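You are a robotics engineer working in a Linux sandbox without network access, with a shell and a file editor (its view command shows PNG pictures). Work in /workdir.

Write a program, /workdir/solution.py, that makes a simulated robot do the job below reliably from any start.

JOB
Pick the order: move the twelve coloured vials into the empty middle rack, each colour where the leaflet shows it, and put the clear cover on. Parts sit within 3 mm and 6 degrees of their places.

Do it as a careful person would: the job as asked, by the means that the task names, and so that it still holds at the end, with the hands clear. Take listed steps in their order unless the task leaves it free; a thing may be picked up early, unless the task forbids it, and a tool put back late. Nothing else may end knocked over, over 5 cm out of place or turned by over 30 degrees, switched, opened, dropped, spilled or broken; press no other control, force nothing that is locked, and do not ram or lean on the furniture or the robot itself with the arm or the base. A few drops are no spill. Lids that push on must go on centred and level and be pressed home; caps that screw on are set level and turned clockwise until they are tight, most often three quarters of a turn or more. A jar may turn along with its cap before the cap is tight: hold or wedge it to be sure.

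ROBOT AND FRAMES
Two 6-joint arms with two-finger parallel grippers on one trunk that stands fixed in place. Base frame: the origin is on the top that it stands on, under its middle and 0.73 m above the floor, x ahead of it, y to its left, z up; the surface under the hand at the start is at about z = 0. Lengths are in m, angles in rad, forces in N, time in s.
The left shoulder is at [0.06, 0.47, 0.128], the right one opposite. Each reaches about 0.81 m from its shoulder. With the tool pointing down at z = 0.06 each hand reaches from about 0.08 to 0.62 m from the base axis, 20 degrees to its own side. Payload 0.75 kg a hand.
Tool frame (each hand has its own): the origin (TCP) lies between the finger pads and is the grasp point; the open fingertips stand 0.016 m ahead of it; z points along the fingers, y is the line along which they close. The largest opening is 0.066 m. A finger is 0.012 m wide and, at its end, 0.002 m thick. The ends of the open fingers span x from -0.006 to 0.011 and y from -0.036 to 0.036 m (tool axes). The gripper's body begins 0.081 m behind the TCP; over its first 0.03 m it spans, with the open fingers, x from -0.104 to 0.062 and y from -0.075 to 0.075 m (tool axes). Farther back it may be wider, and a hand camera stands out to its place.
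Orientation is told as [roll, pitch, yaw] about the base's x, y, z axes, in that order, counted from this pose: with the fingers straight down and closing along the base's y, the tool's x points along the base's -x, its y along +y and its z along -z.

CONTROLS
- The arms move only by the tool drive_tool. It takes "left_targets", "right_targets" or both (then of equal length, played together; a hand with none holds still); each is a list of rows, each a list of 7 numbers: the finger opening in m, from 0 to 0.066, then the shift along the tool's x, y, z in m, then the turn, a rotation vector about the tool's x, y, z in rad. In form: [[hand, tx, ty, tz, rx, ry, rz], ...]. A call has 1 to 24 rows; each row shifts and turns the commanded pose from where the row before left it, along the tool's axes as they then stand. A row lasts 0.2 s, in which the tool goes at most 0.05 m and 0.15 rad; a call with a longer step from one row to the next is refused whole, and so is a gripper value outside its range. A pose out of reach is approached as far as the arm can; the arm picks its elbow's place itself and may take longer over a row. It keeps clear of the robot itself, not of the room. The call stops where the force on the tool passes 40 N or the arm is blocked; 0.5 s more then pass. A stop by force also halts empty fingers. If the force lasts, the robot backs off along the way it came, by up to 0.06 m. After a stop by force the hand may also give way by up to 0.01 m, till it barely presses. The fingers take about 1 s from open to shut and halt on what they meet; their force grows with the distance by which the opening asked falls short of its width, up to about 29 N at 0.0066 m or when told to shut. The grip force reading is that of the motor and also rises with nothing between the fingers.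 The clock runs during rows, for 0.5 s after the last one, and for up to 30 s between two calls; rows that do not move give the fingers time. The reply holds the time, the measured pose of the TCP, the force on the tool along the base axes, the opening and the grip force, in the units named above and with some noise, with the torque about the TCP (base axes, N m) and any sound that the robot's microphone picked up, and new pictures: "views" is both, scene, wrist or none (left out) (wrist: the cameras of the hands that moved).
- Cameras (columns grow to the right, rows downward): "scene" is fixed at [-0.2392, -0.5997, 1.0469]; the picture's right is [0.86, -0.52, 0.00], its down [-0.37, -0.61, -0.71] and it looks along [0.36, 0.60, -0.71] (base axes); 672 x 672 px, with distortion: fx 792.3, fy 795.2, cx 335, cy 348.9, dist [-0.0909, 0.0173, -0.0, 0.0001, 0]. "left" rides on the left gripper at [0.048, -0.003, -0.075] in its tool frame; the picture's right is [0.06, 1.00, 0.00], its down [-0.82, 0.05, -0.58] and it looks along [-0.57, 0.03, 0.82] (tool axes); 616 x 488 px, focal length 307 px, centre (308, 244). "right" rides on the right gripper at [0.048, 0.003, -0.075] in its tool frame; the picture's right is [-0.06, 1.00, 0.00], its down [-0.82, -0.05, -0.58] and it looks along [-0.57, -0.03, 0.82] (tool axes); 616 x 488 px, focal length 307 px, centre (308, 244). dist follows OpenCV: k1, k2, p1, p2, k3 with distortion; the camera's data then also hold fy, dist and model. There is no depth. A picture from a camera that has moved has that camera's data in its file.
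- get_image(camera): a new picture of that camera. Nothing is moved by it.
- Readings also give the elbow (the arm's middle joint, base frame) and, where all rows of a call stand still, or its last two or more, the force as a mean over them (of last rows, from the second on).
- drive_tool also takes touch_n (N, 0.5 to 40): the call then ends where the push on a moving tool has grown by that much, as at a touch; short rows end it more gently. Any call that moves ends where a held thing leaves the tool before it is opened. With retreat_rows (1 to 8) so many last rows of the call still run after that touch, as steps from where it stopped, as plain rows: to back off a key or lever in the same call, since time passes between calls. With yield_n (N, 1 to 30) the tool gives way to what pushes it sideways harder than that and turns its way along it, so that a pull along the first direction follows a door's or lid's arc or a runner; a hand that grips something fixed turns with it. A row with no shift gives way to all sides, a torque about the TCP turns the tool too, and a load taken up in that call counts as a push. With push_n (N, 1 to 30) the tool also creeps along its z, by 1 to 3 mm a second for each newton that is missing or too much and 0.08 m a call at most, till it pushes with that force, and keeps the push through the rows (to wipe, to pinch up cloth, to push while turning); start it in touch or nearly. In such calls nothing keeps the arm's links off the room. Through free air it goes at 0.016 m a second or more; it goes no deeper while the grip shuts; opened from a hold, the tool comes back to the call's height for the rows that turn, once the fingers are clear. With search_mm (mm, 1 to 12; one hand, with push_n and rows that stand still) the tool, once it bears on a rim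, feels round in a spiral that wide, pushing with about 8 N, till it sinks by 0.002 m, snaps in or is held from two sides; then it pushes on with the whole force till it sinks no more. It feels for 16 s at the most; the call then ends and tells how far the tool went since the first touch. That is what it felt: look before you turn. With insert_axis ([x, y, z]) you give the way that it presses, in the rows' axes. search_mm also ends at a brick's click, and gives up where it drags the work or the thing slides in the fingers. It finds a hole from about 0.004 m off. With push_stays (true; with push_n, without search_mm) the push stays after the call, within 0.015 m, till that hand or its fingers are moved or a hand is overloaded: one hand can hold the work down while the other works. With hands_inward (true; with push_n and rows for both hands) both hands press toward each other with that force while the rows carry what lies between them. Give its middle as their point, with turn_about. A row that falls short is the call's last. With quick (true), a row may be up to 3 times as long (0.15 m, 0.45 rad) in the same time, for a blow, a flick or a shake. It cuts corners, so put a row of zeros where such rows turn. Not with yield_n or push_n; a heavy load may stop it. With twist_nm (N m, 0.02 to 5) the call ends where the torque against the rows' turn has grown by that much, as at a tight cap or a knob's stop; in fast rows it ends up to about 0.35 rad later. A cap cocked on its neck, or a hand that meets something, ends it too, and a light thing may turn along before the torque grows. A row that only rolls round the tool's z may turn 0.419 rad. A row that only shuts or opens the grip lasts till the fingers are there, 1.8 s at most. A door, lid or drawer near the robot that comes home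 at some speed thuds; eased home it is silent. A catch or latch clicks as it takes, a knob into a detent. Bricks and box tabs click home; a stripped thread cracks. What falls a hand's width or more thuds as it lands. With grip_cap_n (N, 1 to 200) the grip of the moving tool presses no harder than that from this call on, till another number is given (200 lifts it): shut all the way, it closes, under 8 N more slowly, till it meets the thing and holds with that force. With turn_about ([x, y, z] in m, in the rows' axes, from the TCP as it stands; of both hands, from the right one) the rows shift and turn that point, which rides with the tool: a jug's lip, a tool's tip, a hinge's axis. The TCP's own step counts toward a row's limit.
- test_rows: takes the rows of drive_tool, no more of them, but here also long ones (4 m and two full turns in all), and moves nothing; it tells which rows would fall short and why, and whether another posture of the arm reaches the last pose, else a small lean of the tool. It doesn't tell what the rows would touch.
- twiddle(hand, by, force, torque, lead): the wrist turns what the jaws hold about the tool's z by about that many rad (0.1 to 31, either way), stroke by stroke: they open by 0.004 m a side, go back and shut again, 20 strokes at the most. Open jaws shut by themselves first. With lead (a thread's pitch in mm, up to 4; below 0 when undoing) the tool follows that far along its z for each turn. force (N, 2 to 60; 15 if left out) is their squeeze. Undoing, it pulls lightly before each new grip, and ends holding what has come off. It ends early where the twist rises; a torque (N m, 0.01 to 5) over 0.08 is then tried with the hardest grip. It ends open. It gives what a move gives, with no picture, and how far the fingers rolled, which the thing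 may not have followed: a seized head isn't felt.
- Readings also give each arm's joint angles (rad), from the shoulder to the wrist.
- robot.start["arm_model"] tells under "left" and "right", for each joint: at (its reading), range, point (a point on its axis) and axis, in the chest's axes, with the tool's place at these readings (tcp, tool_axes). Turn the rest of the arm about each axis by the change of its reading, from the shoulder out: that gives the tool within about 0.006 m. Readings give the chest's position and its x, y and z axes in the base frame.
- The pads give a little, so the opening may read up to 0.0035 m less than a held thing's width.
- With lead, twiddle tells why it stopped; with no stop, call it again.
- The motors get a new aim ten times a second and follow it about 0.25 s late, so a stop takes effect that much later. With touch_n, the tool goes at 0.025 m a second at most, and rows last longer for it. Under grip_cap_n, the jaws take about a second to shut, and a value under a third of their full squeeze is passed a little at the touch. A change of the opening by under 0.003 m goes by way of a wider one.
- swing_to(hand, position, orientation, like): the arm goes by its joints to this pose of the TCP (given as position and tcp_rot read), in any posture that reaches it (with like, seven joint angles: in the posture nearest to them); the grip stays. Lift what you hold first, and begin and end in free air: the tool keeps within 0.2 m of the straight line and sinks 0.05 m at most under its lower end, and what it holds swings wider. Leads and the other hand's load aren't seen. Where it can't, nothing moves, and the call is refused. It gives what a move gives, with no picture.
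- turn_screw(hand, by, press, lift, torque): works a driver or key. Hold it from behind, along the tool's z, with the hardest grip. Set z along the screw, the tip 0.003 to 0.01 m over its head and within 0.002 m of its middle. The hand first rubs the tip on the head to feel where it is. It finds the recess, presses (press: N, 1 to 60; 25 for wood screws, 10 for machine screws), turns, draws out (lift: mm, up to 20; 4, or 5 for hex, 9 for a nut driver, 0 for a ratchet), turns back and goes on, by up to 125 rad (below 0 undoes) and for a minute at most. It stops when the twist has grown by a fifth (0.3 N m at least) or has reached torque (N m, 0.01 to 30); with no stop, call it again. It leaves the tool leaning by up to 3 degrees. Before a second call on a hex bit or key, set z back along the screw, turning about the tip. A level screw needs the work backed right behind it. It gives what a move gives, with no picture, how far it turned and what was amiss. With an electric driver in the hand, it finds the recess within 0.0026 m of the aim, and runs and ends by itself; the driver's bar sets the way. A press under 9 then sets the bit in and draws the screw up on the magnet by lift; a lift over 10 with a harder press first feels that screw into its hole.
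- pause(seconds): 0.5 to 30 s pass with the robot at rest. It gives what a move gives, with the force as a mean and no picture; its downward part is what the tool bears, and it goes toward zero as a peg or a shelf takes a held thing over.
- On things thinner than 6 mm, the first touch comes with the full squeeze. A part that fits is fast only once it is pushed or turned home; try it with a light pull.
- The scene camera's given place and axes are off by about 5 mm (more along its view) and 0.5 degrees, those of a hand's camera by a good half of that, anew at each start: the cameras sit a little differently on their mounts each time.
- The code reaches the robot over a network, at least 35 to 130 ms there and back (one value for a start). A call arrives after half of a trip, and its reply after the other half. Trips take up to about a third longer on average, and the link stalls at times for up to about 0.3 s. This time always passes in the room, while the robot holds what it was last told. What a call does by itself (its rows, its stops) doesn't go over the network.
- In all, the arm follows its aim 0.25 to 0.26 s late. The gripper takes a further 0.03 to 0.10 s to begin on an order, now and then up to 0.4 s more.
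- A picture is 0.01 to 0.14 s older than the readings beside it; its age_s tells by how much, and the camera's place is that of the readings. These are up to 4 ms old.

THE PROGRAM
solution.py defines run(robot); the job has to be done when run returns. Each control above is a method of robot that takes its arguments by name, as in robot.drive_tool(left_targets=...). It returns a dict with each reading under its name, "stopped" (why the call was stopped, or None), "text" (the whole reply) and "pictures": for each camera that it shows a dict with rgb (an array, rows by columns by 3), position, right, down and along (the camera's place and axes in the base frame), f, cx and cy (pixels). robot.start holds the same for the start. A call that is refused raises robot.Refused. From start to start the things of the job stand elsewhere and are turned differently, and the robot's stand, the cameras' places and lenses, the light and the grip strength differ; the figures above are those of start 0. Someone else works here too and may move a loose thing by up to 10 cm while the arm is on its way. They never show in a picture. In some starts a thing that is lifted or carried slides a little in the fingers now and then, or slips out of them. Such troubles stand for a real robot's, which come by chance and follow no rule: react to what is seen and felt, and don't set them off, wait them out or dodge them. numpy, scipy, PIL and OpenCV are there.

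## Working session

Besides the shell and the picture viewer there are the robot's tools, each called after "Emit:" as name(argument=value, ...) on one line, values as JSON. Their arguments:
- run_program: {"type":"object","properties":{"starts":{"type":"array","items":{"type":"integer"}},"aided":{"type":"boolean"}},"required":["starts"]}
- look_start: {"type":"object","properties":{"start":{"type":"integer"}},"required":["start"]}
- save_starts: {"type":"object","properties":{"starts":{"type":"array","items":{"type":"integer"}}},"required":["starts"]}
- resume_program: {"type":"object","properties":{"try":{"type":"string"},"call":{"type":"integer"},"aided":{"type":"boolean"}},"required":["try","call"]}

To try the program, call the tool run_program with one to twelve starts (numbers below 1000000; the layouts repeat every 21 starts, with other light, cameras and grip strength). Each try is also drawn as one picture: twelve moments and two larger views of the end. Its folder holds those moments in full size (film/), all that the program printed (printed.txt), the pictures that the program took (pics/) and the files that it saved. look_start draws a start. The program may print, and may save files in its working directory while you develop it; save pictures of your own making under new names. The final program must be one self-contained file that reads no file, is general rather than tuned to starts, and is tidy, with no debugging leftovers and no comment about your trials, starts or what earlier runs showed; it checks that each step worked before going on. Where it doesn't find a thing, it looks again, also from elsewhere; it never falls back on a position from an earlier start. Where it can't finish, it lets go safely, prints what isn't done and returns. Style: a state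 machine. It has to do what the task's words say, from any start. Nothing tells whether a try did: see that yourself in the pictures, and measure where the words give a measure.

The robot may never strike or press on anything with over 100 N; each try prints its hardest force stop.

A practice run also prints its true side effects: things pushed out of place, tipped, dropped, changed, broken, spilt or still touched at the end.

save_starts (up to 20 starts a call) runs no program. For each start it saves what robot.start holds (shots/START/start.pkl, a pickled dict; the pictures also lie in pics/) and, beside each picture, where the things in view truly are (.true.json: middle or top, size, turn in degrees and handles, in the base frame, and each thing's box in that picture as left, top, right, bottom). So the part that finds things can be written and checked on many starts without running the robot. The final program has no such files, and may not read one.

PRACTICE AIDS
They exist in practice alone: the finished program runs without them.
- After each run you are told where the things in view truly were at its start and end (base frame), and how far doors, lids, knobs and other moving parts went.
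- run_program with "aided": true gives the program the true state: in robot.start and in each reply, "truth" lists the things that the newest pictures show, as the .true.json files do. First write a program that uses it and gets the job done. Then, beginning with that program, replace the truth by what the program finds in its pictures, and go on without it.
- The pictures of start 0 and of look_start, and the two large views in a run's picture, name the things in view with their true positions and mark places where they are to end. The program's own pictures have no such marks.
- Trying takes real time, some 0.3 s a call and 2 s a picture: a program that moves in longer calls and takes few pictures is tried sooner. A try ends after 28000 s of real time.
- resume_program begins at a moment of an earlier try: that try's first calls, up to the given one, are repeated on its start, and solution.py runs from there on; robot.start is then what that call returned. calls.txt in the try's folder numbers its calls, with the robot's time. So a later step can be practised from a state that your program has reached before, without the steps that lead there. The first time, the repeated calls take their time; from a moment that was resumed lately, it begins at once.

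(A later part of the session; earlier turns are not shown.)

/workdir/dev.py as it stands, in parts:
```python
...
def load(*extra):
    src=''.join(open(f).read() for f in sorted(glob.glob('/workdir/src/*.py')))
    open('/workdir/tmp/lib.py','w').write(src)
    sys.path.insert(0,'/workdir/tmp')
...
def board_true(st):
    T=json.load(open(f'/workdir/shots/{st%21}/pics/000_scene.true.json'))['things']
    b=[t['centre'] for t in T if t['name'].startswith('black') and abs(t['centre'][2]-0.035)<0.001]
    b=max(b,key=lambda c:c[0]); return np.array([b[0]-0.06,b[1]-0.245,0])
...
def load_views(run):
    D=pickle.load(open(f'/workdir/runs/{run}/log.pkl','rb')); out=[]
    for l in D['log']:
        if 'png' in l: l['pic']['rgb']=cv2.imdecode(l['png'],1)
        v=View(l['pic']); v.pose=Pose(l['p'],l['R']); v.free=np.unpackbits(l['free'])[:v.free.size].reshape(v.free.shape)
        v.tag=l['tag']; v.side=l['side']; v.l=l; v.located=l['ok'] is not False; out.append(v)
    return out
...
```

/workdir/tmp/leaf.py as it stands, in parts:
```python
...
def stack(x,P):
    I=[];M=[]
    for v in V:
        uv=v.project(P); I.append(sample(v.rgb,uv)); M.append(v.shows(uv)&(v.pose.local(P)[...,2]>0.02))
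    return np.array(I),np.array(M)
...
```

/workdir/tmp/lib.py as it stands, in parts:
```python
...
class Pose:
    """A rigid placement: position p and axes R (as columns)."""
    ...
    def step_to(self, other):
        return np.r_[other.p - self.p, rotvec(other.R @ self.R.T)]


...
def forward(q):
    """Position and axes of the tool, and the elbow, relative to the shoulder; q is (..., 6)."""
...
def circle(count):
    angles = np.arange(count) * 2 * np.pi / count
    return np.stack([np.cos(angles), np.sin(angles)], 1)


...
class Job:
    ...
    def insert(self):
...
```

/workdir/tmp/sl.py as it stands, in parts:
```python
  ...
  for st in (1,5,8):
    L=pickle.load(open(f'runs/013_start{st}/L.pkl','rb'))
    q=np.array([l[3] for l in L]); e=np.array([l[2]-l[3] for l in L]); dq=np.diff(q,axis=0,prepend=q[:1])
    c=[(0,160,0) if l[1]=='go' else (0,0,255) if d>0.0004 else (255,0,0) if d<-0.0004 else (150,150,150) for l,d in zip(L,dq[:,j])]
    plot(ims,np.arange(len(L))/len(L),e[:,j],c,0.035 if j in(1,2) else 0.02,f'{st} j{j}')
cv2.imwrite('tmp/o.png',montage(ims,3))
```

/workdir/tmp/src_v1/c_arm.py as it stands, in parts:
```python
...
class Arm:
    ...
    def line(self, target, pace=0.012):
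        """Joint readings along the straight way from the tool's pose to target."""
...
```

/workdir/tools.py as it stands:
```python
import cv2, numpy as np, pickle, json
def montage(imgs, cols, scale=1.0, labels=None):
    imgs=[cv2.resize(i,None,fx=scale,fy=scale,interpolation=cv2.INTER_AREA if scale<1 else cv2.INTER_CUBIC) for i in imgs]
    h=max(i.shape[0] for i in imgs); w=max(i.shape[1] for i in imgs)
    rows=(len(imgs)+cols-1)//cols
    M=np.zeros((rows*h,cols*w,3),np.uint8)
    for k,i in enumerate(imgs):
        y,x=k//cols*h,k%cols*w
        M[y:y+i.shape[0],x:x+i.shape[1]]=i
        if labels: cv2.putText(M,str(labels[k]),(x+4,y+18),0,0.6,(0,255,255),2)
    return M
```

View /workdir/tmp/o.png

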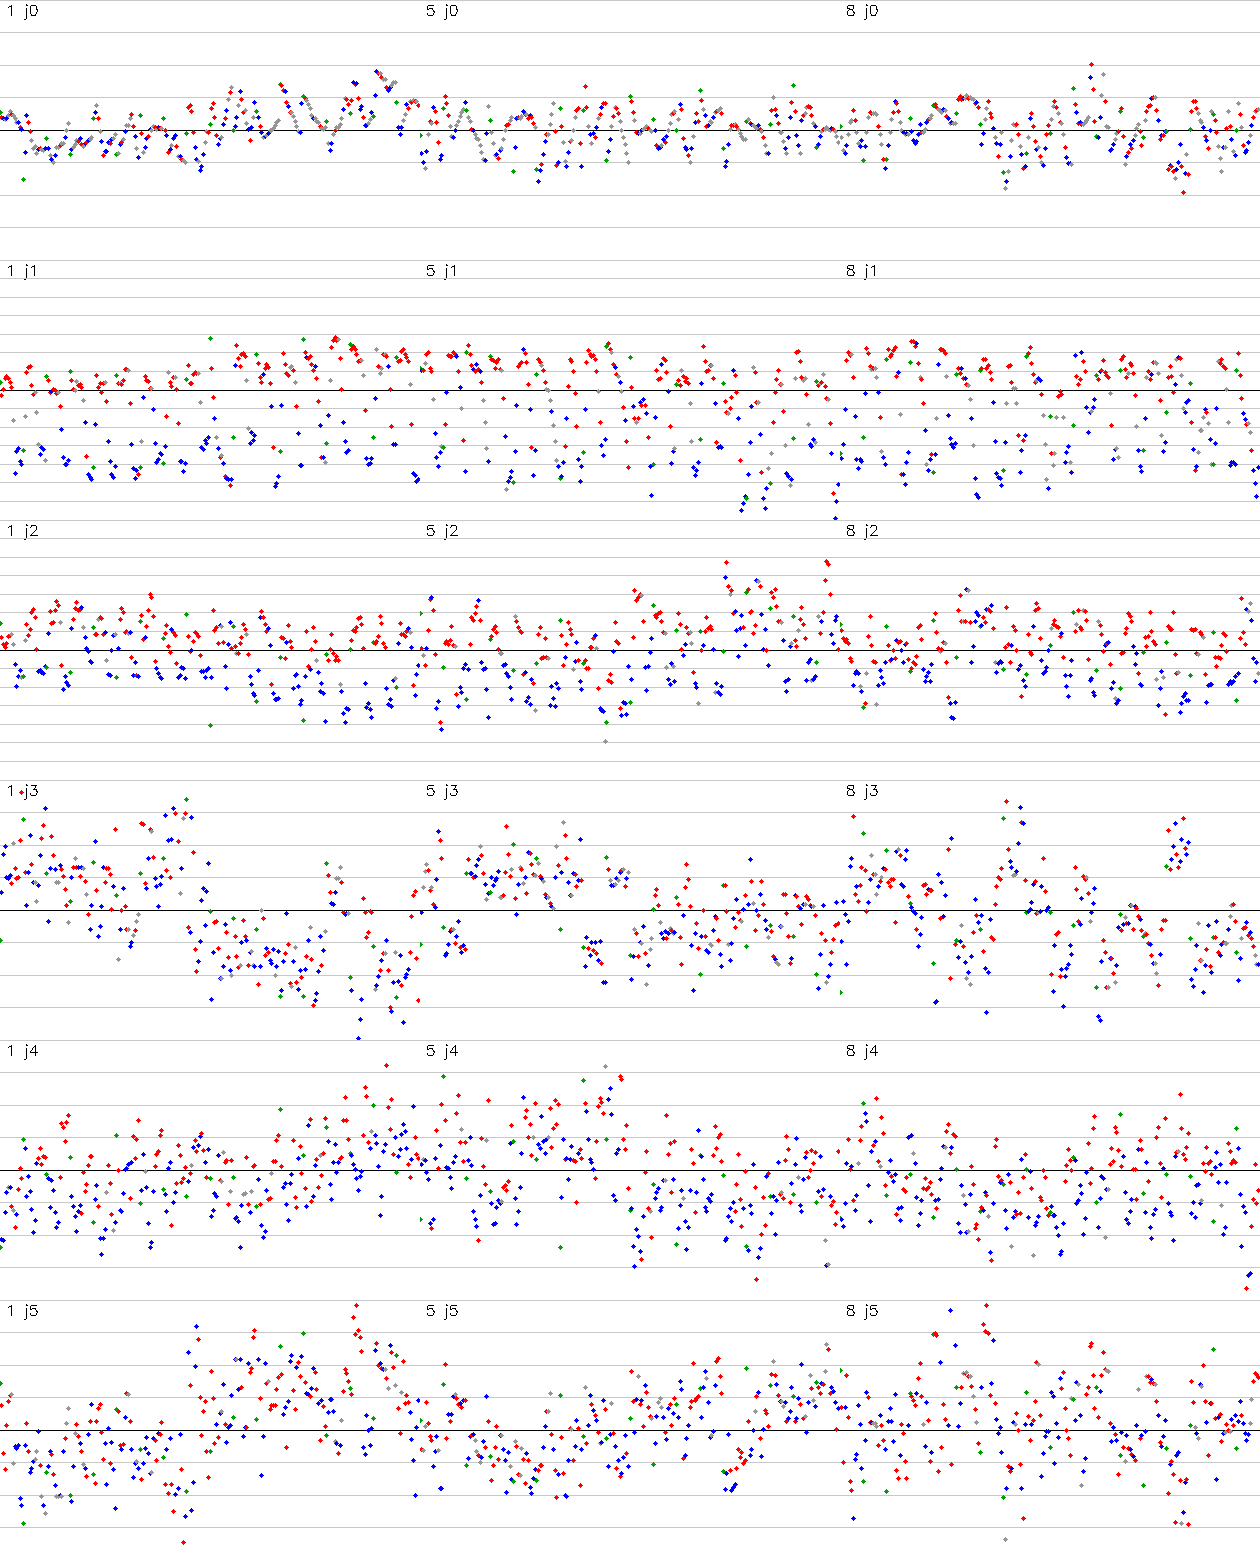

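```bash
cd /workdir && cat > tmp/sl2.py <<'E'
import sys; sys.path.insert(0,'/workdir')
from dev import *
np.set_printoptions(precision=4)
def jac(q):
    P=Pose(*forward(q)[:2]); return np.stack([P.step_to(Pose(*forward(q+1e-6*e)[:2]))/1e-6 for e in np.eye(6)],1),P
def plot(ax,x,y,c,lim,title):
    im=np.full((260,300,3),255,np.uint8); cv2.putText(im,title,(5,15),0,0.5,(0,0,0),1)
    for v in np.arange(-0.05,0.05,0.005):
        yy=int(130-v/lim*130); cv2.line(im,(0,yy),(420,yy),(200,200,200) if abs(v)>1e-6 else (0,0,0),1)
    x=x/np.abs(x).max()
    for a,b,k in zip(x,y,c): cv2.circle(im,(int(150+a*145),int(130-b/lim*130)),2,k,-1)
    ax.append(im)
ims=[]
for st in (1,5,8):
    L=pickle.load(open(f'runs/013_start{st}/L.pkl','rb'))
    q=np.array([l[3] for l in L]); e=np.array([l[2]-l[3] for l in L]); dq=np.diff(q,axis=0,prepend=q[:1])
    X=[];tau=[]
    for l in L:
        Jm,P=jac(l[3]); lever=np.eye(6); lever[:3,3:]=np.cross(np.eye(3),P.p).T
        off=np.linalg.solve(Jm,lever); t=Jm.T@l[6]; tau.append(t); k=l[0]=='left'; Q=l[3]; s=Q[1]+Q[2]
        g=np.zeros((6,6)); g[1,0]=np.sin(Q[1]); g[1,1]=np.sin(s); g[2,2]=np.sin(s); tz=P.R[:,2]
        for jj in (1,2,3,4): g[jj,3+(jj>2)+(jj==2)*2]=np.cross(Jm[3:,jj],tz)[2]
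        X.append(np.c_[off*k,off*(1-k),g,np.diag(t)])
    X=np.array(X); tau=np.array(tau); co=np.linalg.lstsq(X.reshape(-1,X.shape[2]),e.ravel(),rcond=None)[0]
    print(st,'grav',co[12:18],'1/kp',co[18:],'res',(e-X@co).std(0),'tau',np.percentile(np.abs(tau),90,axis=0))
    s=e-X[:,:,:18]@co[:18]
    for j in range(6):
        c=[(0,160,0) if l[1]=='go' else (0,0,255) if d>0.0008 else (255,0,0) if d<-0.0008 else (150,150,150) for l,d in zip(L,dq[:,j])]
        plot(ims,tau[:,j],s[:,j],c,0.025 if j in(1,2) else 0.012,f'{st} j{j}')
cv2.imwrite('tmp/o.png',montage(ims,6))
E
python3 tmp/sl2.py
```

```text
1 grav [-0.0064 -0.0116 -0.0078  0.0027  0.0061  0.0011] 1/kp [-0.0005 -0.007  -0.0045  0.0026 -0.0009  0.0221] res [0.0023 0.0063 0.0046 0.0048 0.0046 0.0052] tau [0.6528 1.9717 2.0122 0.3626 1.2132 0.0599]
5 grav [-0.0039 -0.0151 -0.0094  0.004   0.0095 -0.0037] 1/kp [-0.0005 -0.0066 -0.004   0.0003  0.0003 -0.0048] res [0.0025 0.0076 0.006  0.0033 0.005  0.0037] tau [0.5662 1.8755 2.2567 0.3505 1.4964 0.0455]
8 grav [-0.0091 -0.0126 -0.008   0.0022  0.0073  0.0029] 1/kp [-0.001  -0.0078 -0.0037  0.0016 -0.0005 -0.0147] res [0.0028 0.006  0.0061 0.0049 0.0052 0.006 ] tau [0.5634 1.9012 1.7747 0.2901 1.1127 0.0559]
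```

View /workdir/tmp/o.png

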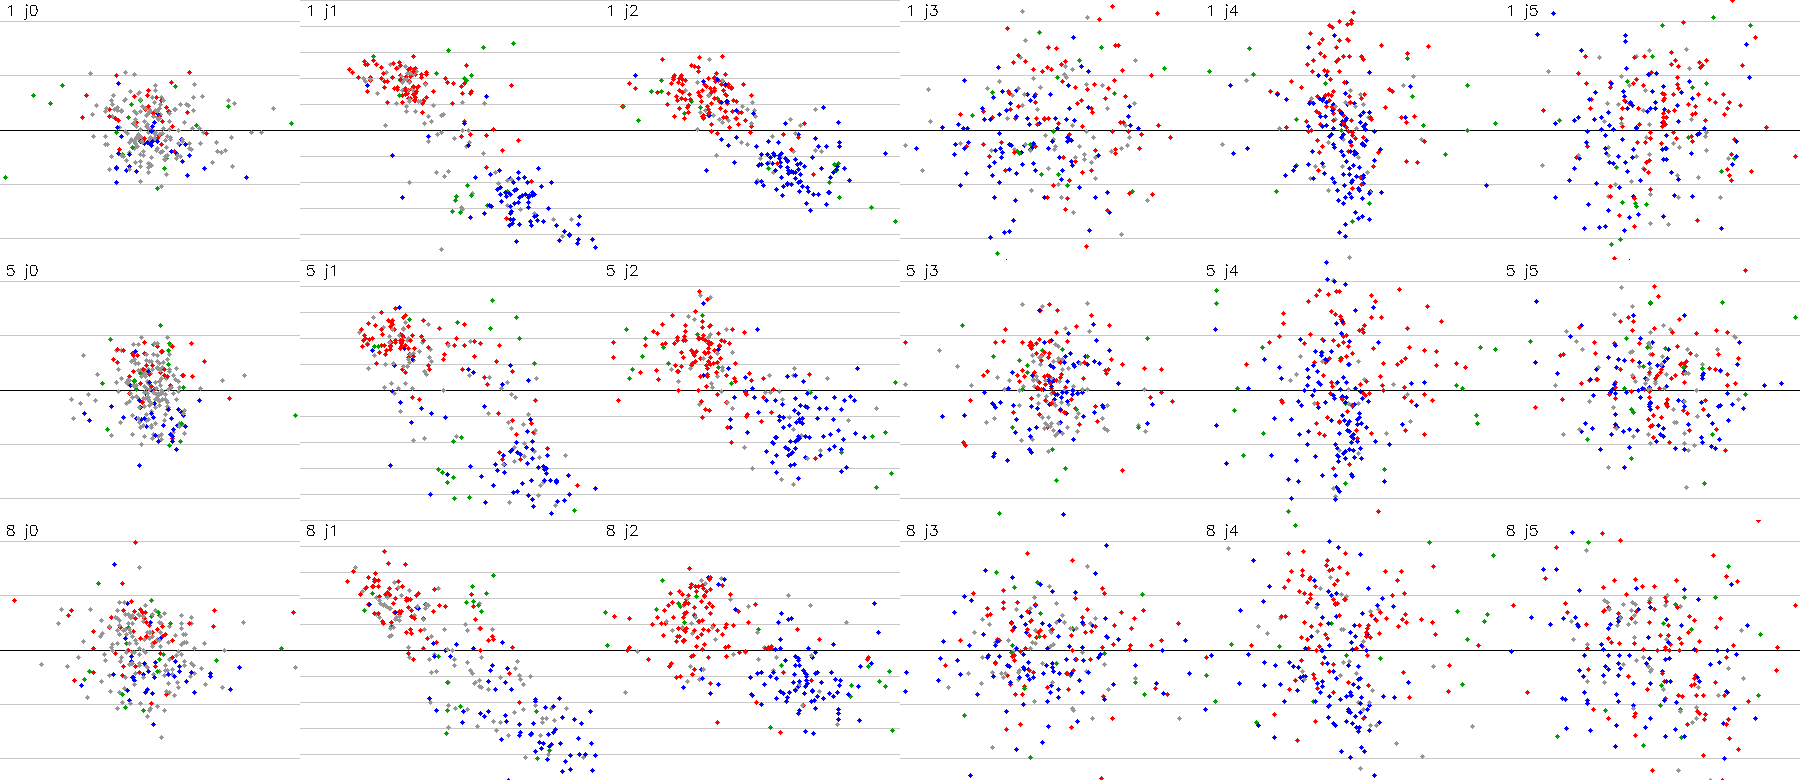

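```bash
cd /workdir && cat > tmp/sl3.py <<'E'
import sys; sys.path.insert(0,'/workdir')
from dev import *
np.set_printoptions(precision=1)
L=pickle.load(open(f'runs/013_start5/L.pkl','rb'))
for a,l in zip(L[14:56],L[15:57]):
    Pa,Pl=(Pose(*forward(x[3])[:2]) for x in (a,l)); Ca,Cl=(Pose(*forward(x[2])[:2]) for x in (a,l))
    f=lambda v:' '.join(f'{x:5.1f}' for x in np.clip(v*1000,-99,99))
    print(f'{l[1]:5}',l[7],'dc',f(l[2]-a[2]),'| dq',f(l[3]-a[3]),'| e',f(l[2]-l[3]),'| dp',f(Pl.p-Pa.p),'| F',f(l[6][:3]/1000))
E
python3 tmp/sl3.py
```

```text
down  1 dc   7.9   6.4  16.6 -14.7  -4.9  10.1 | dq   6.0   0.4  10.2 -10.5   1.9   7.0 | e   5.2  -9.4   1.8  -7.0   7.6  10.1 | dp  -2.7  -1.0  -3.3 | F   7.3   5.7   1.0
down  1 dc   1.9   7.5  14.1  -4.3 -15.9   3.1 | dq   3.0  -1.4  13.7  -4.6  -8.6  14.4 | e   4.1  -0.6   2.2  -6.7   0.3  -1.3 | dp  -1.5  -0.5  -3.4 | F   4.0   3.1   2.9
down  1 dc  -1.1  10.4   8.0   0.3 -16.4 -11.4 | dq   0.8   0.6   8.7  -1.0 -16.3 -15.1 | e   2.2   9.2   1.4  -5.4   0.2   2.4 | dp   0.8   0.9  -2.9 | F   1.8   1.5   2.2
down  1 dc  -1.9  11.4   6.6   1.3  -9.1   3.7 | dq  -0.3  11.5   5.4  -0.7  -7.7   4.9 | e   0.6   9.1   2.6  -3.4  -1.2   1.3 | dp   0.3  -0.1  -7.3 | F  -0.5  -0.4   2.5
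down  1 dc  -1.6   1.6   8.4   2.0 -10.3  -1.1 | dq   0.0   1.5   4.8   1.7  -8.7  -2.2 | e  -1.1   9.1   6.2  -3.1  -2.8   2.4 | dp   0.2   0.6  -2.2 | F   1.9   1.5   4.0
down  1 dc  -1.6   1.9  10.7   0.3 -10.6   1.1 | dq  -1.6   0.8  15.8   0.3 -14.7  -1.7 | e  -1.1  10.2   1.1  -3.1   1.2   5.1 | dp  -0.3  -1.2  -5.1 | F   0.9   0.4   3.2
still 1 dc   0.0   0.0  -0.0   0.0   0.0   0.0 | dq  -1.1   0.6   0.1   2.0  -0.9  -0.4 | e  -0.0   9.6   1.1  -5.1   2.2   5.5 | dp   0.2   0.0  -0.3 | F   1.1   0.5   2.4
up    1 dc   1.0  -1.3 -12.3  -2.0  13.9   3.1 | dq   0.3  -0.7   0.8  -3.0   7.4   3.8 | e   0.7   8.9 -12.0  -4.1   8.7   4.9 | dp  -1.0  -1.4   0.1 | F  -7.4  -5.5  -1.0
up    1 dc   0.8  -2.4 -20.3   1.0  15.5  -0.6 | dq   0.2   1.5 -17.0  -1.4  12.7   0.4 | e   1.3   5.0 -15.3  -1.7  11.5   3.9 | dp   1.4   0.9   4.3 | F  -7.9  -5.3  -2.1
up    1 dc   0.6  -5.5 -10.7   2.4  11.8  -1.0 | dq  -0.3  -1.3 -15.7   6.4  19.1  -1.2 | e   2.1   0.8 -10.2  -5.7   4.2   4.1 | dp  -0.7   0.9   5.3 | F  -5.6  -4.2  -2.6
up    1 dc   0.8  -5.8  -2.5  -4.0   1.8   0.2 | dq   0.2  -0.1  -1.2  -3.3  -0.2   0.7 | e   2.7  -4.9 -11.5  -6.5   6.2   3.5 | dp   0.6  -0.2   0.4 | F  -1.0  -0.1  -1.4
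up    1 dc   0.6  -7.1  -9.0  -0.7  11.2  -0.5 | dq   0.2   1.6 -15.5  -1.7  16.1  -1.6 | e   3.1 -13.7  -5.0  -5.5   1.2   4.6 | dp   0.5   0.1   3.8 | F  -2.2  -2.1  -2.6
up    1 dc   0.4 -10.1  -1.3   1.0   4.2   1.0 | dq  -0.7  -1.9  -2.5   1.6   1.2   1.1 | e   4.2 -21.9  -3.8  -6.1   4.3   4.5 | dp   0.3   0.2   1.7 | F   5.6   4.1  -1.3
go    32 dc  99.0  99.0 -99.0  99.0 -99.0 -99.0 | dq  99.0  79.4 -99.0  99.0 -99.0 -99.0 | e   3.0  10.2 -13.2   5.6  -1.3  -5.4 | dp -99.0  99.0  10.4 | F  -5.6  -9.5  -1.3
down  1 dc  -1.2  14.0   7.0   7.7 -11.8  -6.0 | dq  -0.1  12.2  -1.0   5.7 -14.6  -7.0 | e   2.0  12.0  -5.2   7.7   1.5  -4.5 | dp   0.8   3.1  -5.7 | F  -0.5  -0.5   2.0
down  1 dc  -1.0   2.9  16.1   2.5  -6.4  -0.2 | dq  -0.4   5.4   9.5   4.5 -10.0  -3.5 | e   1.3   9.6   1.4   5.7   5.1  -1.1 | dp  -0.5   0.2  -5.8 | F   0.7   1.2   3.4
down  1 dc  -0.7  -1.3  14.7  -1.6  -5.5   2.3 | dq   0.5   1.8   7.4  -1.6  -1.2   2.0 | e   0.1   6.5   8.7   5.7   0.8  -0.8 | dp  -0.7  -1.2  -3.6 | F   0.9  -0.3   2.3
down  1 dc  -1.2  -1.7  15.1   0.4 -13.3  -0.9 | dq  -1.0  -0.9  16.0   1.1  -6.3  -1.0 | e  -0.1   5.6   7.8   4.9  -6.3  -0.7 | dp  -0.8  -2.2  -4.8 | F   2.0   2.4   3.2
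down  1 dc  -0.2   0.5   6.7  -0.3 -16.1  -0.9 | dq   0.4   1.1   4.7  -0.6 -14.7  -0.1 | e  -0.6   5.1   9.8   5.2  -7.7  -1.6 | dp   0.9   1.5  -1.5 | F   1.5   0.8   2.9
down  1 dc  -0.6   0.9   9.5   0.7 -10.2  -2.0 | dq   0.1  -0.8   7.4  -0.9  -9.3  -0.2 | e  -1.3   6.8  11.8   6.8  -8.7  -3.4 | dp   0.2   0.0  -1.7 | F   0.5   1.4   3.3
still 1 dc  -0.0  -0.0   0.0   0.0   0.0  -0.0 | dq   0.2   1.2  -1.5  -0.9   2.1   0.5 | e  -1.5   5.5  13.3   7.7 -10.8  -3.9 | dp   0.0  -0.1  -0.3 | F   0.7   1.8   2.7
up    1 dc  -0.9  -1.0  -3.9   2.1   5.8  -1.2 | dq   0.1  -0.5   1.5   0.0  -1.0  -0.0 | e  -2.4   5.0   7.9   9.7  -4.0  -5.0 | dp  -0.1  -0.1  -0.2 | F  -1.6  -0.9   1.3
up    1 dc  -0.9  -2.0 -13.0   1.6  15.8  -0.1 | dq   0.2   1.1  -1.6   2.9   7.0  -0.9 | e  -3.5   1.9  -3.5   8.5   4.8  -4.2 | dp  -1.1  -0.5  -0.4 | F  -0.2  -0.9   0.6
up    1 dc  -1.1  -4.4 -19.2  -1.7  17.8   1.9 | dq  -0.0   0.3 -17.4   1.2  22.0  -0.6 | e  -4.6  -2.8  -5.3   5.6   0.6  -1.7 | dp  -0.5  -0.1   4.8 | F  -4.1  -7.3  -2.4
up    1 dc  -1.1  -5.9  -9.8  -3.2   4.9   3.6 | dq  -1.0  -0.0 -10.3  -1.5   7.7   4.5 | e  -4.7  -8.6  -4.9   3.9  -2.2  -2.6 | dp   1.1   0.3   3.2 | F  -3.1  -4.5  -2.9
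up    1 dc  -0.1  -6.9  -7.7  -2.1   6.4   0.2 | dq  -4.1   0.1  -1.8   0.1  -0.4  -7.6 | e  -0.6 -15.7 -10.7   1.6   4.6   5.2 | dp   2.3  -0.7   0.6 | F   3.1   5.7  -2.1
up    1 dc   4.0  -8.0 -14.2  -2.6  16.0   8.9 | dq  -0.2  -4.3  -6.9  -3.6   9.9  12.8 | e   3.6 -19.4 -18.1   2.6  10.7   1.3 | dp   0.4  -0.7   4.3 | F   0.8   0.6  -4.3
go    30 dc  99.0  36.0  99.0 -99.0 -99.0  99.0 | dq  99.0   7.5  99.0 -99.0 -99.0  99.0 | e   1.5   9.1   2.7   2.6  -3.3  -4.0 | dp   8.7  30.9  14.8 | F  -0.1   1.5   1.7
down  2 dc  -2.2  13.2  16.8  -3.5 -11.5  -1.0 | dq  -0.3  14.2  15.8  -5.8  -9.7   2.6 | e  -0.4   8.1   3.7   4.9  -5.2  -7.7 | dp  -0.6  -1.1 -13.3 | F  -0.5   1.4   2.3
down  1 dc  -1.9   2.7   4.9  -2.2  -5.3   4.5 | dq  -0.1   3.0   2.9  -1.1  -2.1   2.3 | e  -2.1   7.8   5.6   3.8  -8.3  -5.5 | dp  -0.1  -0.2  -2.7 | F   0.8   1.9   2.8
down  1 dc  -1.7   3.5   5.7  -5.7  -6.5  10.4 | dq   0.0   5.5   5.1  -6.5  -6.6   7.7 | e  -3.9   5.9   6.3   4.5  -8.3  -2.7 | dp  -0.1   0.4  -4.2 | F  -1.0   0.4   3.2
down  1 dc  -1.8   2.0   4.3  -3.8  -3.3  10.9 | dq  -1.8   0.5   5.9  -4.1  -5.8   7.7 | e  -3.8   7.4   4.6   4.9  -5.7   0.5 | dp   0.7  -0.5  -1.9 | F  -0.8   1.1   2.5
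down  1 dc   0.1   5.5   1.9  -4.3  -0.7  11.4 | dq   0.7   4.6   6.5  -5.2  -1.7  16.5 | e  -4.4   8.3   0.0   5.8  -4.7  -4.5 | dp  -0.4  -0.7  -4.3 | F  -0.5   0.3   3.1
down  1 dc  -0.6   4.9  -1.2  -3.6  -2.2   3.1 | dq  -2.0   7.7  -0.2   0.4  -1.9  -0.6 | e  -3.1   5.5  -0.9   1.9  -5.1  -0.8 | dp   0.9  -0.3  -4.5 | F  -0.8  -4.4   1.9
still 1 dc   0.0  -0.0  -0.0   0.0   0.0  -0.0 | dq  -0.2   0.2  -0.0  -0.1  -0.2   0.1 | e  -2.9   5.3  -0.9   2.0  -4.9  -0.9 | dp   0.1   0.0  -0.1 | F  -0.7  -5.1   2.0
up    1 dc   1.5  -7.0  -4.4   0.7   3.1  -4.5 | dq   0.1   0.5  -1.2   0.5   0.9  -2.4 | e  -1.5  -2.2  -4.1   2.2  -2.7  -3.0 | dp   0.0   0.1   0.1 | F  -1.1  -6.5  -1.3
up    1 dc   1.4 -11.5  -6.7   4.8   5.5 -10.3 | dq  -0.1  -1.0  -6.8   1.3   5.2  -8.7 | e  -0.0 -12.6  -4.0   5.8  -2.4  -4.7 | dp   0.6   0.4   2.9 | F  -1.2  -3.3  -2.9
up    1 dc   1.5 -14.4  -3.6   8.1   3.6  -9.8 | dq   0.8  -0.1  -1.1   1.0   4.3  -4.9 | e   0.7 -26.9  -6.4  12.9  -3.1  -9.6 | dp  -0.2  -0.4   0.4 | F   2.3   2.3  -4.0
up    1 dc   0.7 -18.1  -6.2  11.6   2.7 -13.1 | dq   0.5 -20.2  -5.6  16.0   1.2 -19.2 | e   0.9 -24.7  -7.1   8.5  -1.7  -3.5 | dp  -1.2   0.7  11.6 | F   0.9   1.4  -4.3
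up    1 dc   0.2  -1.6  -4.5   0.2   4.9  -2.1 | dq  -0.3  -2.8  -1.5   3.6  -1.0   0.0 | e   1.5 -23.5 -10.0   5.1   4.1  -5.7 | dp  -0.1   0.3   1.7 | F   0.1   0.3  -5.3
up    1 dc   0.6  -2.5  -7.0   1.1   9.3 -10.4 | dq   0.1  -4.1  -3.7   0.0   6.6  -8.5 | e   2.0 -21.9 -13.3   6.2   6.8  -7.5 | dp   0.5  -0.5   3.8 | F   0.8   0.9  -3.8
go    10 dc -99.0 -99.0 -24.5  99.0  99.0 -99.0 | dq -99.0 -99.0 -32.2  99.0  99.0 -99.0 | e  -6.4 -25.0  -5.6  10.0   4.4  -7.9 | dp -23.5 -64.0   3.6 | F  -0.5   0.6  -5.3
```

```bash
cd /workdir && cat > tmp/t1.py <<'E'
import sys; sys.path.insert(0,'/workdir')
from dev import *
V=load_views('012_start5'); B=board_true(5)
for n in (33,35):
  v=V[n]; p=v.l['fits'][0][2][0]
  t=min(v.l['truth'],key=lambda t:np.linalg.norm(np.array(t['centre'])-B-p)); print(t)
print([t for t in V[-1].l['truth'] if 'cover' in t['name'] or 'disp' in t['name']])
ims=[cv2.resize(V[n].rgb[20:330,130:490,::-1],None,fx=1.7,fy=1.7) for n in (25,35,-4,-3,-2,-1)]
cv2.imwrite('tmp/o.png',montage(ims,3))
E
python3 tmp/t1.py; tail -22 runs/012_start5/out.txt | cut -c1-200 | grep 'fit\|pic'
```

```text
{'name': 'green capped vial', 'centre': [0.339, -0.132, 0.092], 'size': [0.013, 0.013, 0.048], 'yaw': 59.0, 'tilt': 2, 'foot_top_z': [0.068, 0.116]}
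{'name': 'green capped vial', 'centre': [0.366, 0.024, 0.074], 'size': [0.013, 0.013, 0.048], 'yaw': 118.0, 'tilt': 3, 'foot_top_z': [0.05, 0.099]}
[{'name': 'clear rack cover', 'centre': [0.339, 0.038, 0.053], 'size': [0.128, 0.086, 0.059], 'yaw': 90.0, 'tilt': 0, 'foot_top_z': [0.023, 0.082]}, {'name': 'twelve well dispatch rack', 'centre': [0.34, 0.039, 0.021], 'size': [0.128, 0.086, 0.025], 'yaw': -90.0, 'tilt': 0, 'foot_top_z': [0.008, 0.033]}]
   pic 127 right loc True [ 0.2 -0.   0.2  1.2 -0.6 -1.2] (np.float64(0.92), 13)
   fit 0.75 step [ 0.8 -0.3 -0.3 -1.8  1.1 -0.6] tilt 0.4 err(tool) [ 0.3 -0.2  1.6] true tilt 0
   pic 128 right loc True [ 0.   0.2 -0.1  1.   1.1 -0.6] (np.float64(0.52), 21)
   fit 0.86 step [ 0.1 -0.   0.1  2.3 -1.1 -0.9] tilt 0.5 err(tool) [ 0.  -0.1  1.6] true tilt 1
   pic 129 right loc True [-0.6  0.4  0.2  1.1  1.6  1.5] (np.float64(0.63), 51)
   fit 0.65 step [ 0.   0.1  0.1 -0.4 -1.2  1.6] tilt 0.5 err(tool) [-1.3 -0.3  1.1] true tilt 0
   pic 130 right loc True [-0.4  0.1 -0.1  0.8  0.1  2.2] (np.float64(0.69), 49)
   fit 0.65 step [ 0.   0.1 -0.  -1.2  0.   0.1] tilt 0.4 err(tool) [-1.1  0.4  0.1] true tilt 1
   pic 131 right loc True [-0.2 -0.2 -0.3  1.5 -0.4  2.2] (np.float64(0.48), 122)
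END call 515 real 1277 troubles 2 picks 14
```

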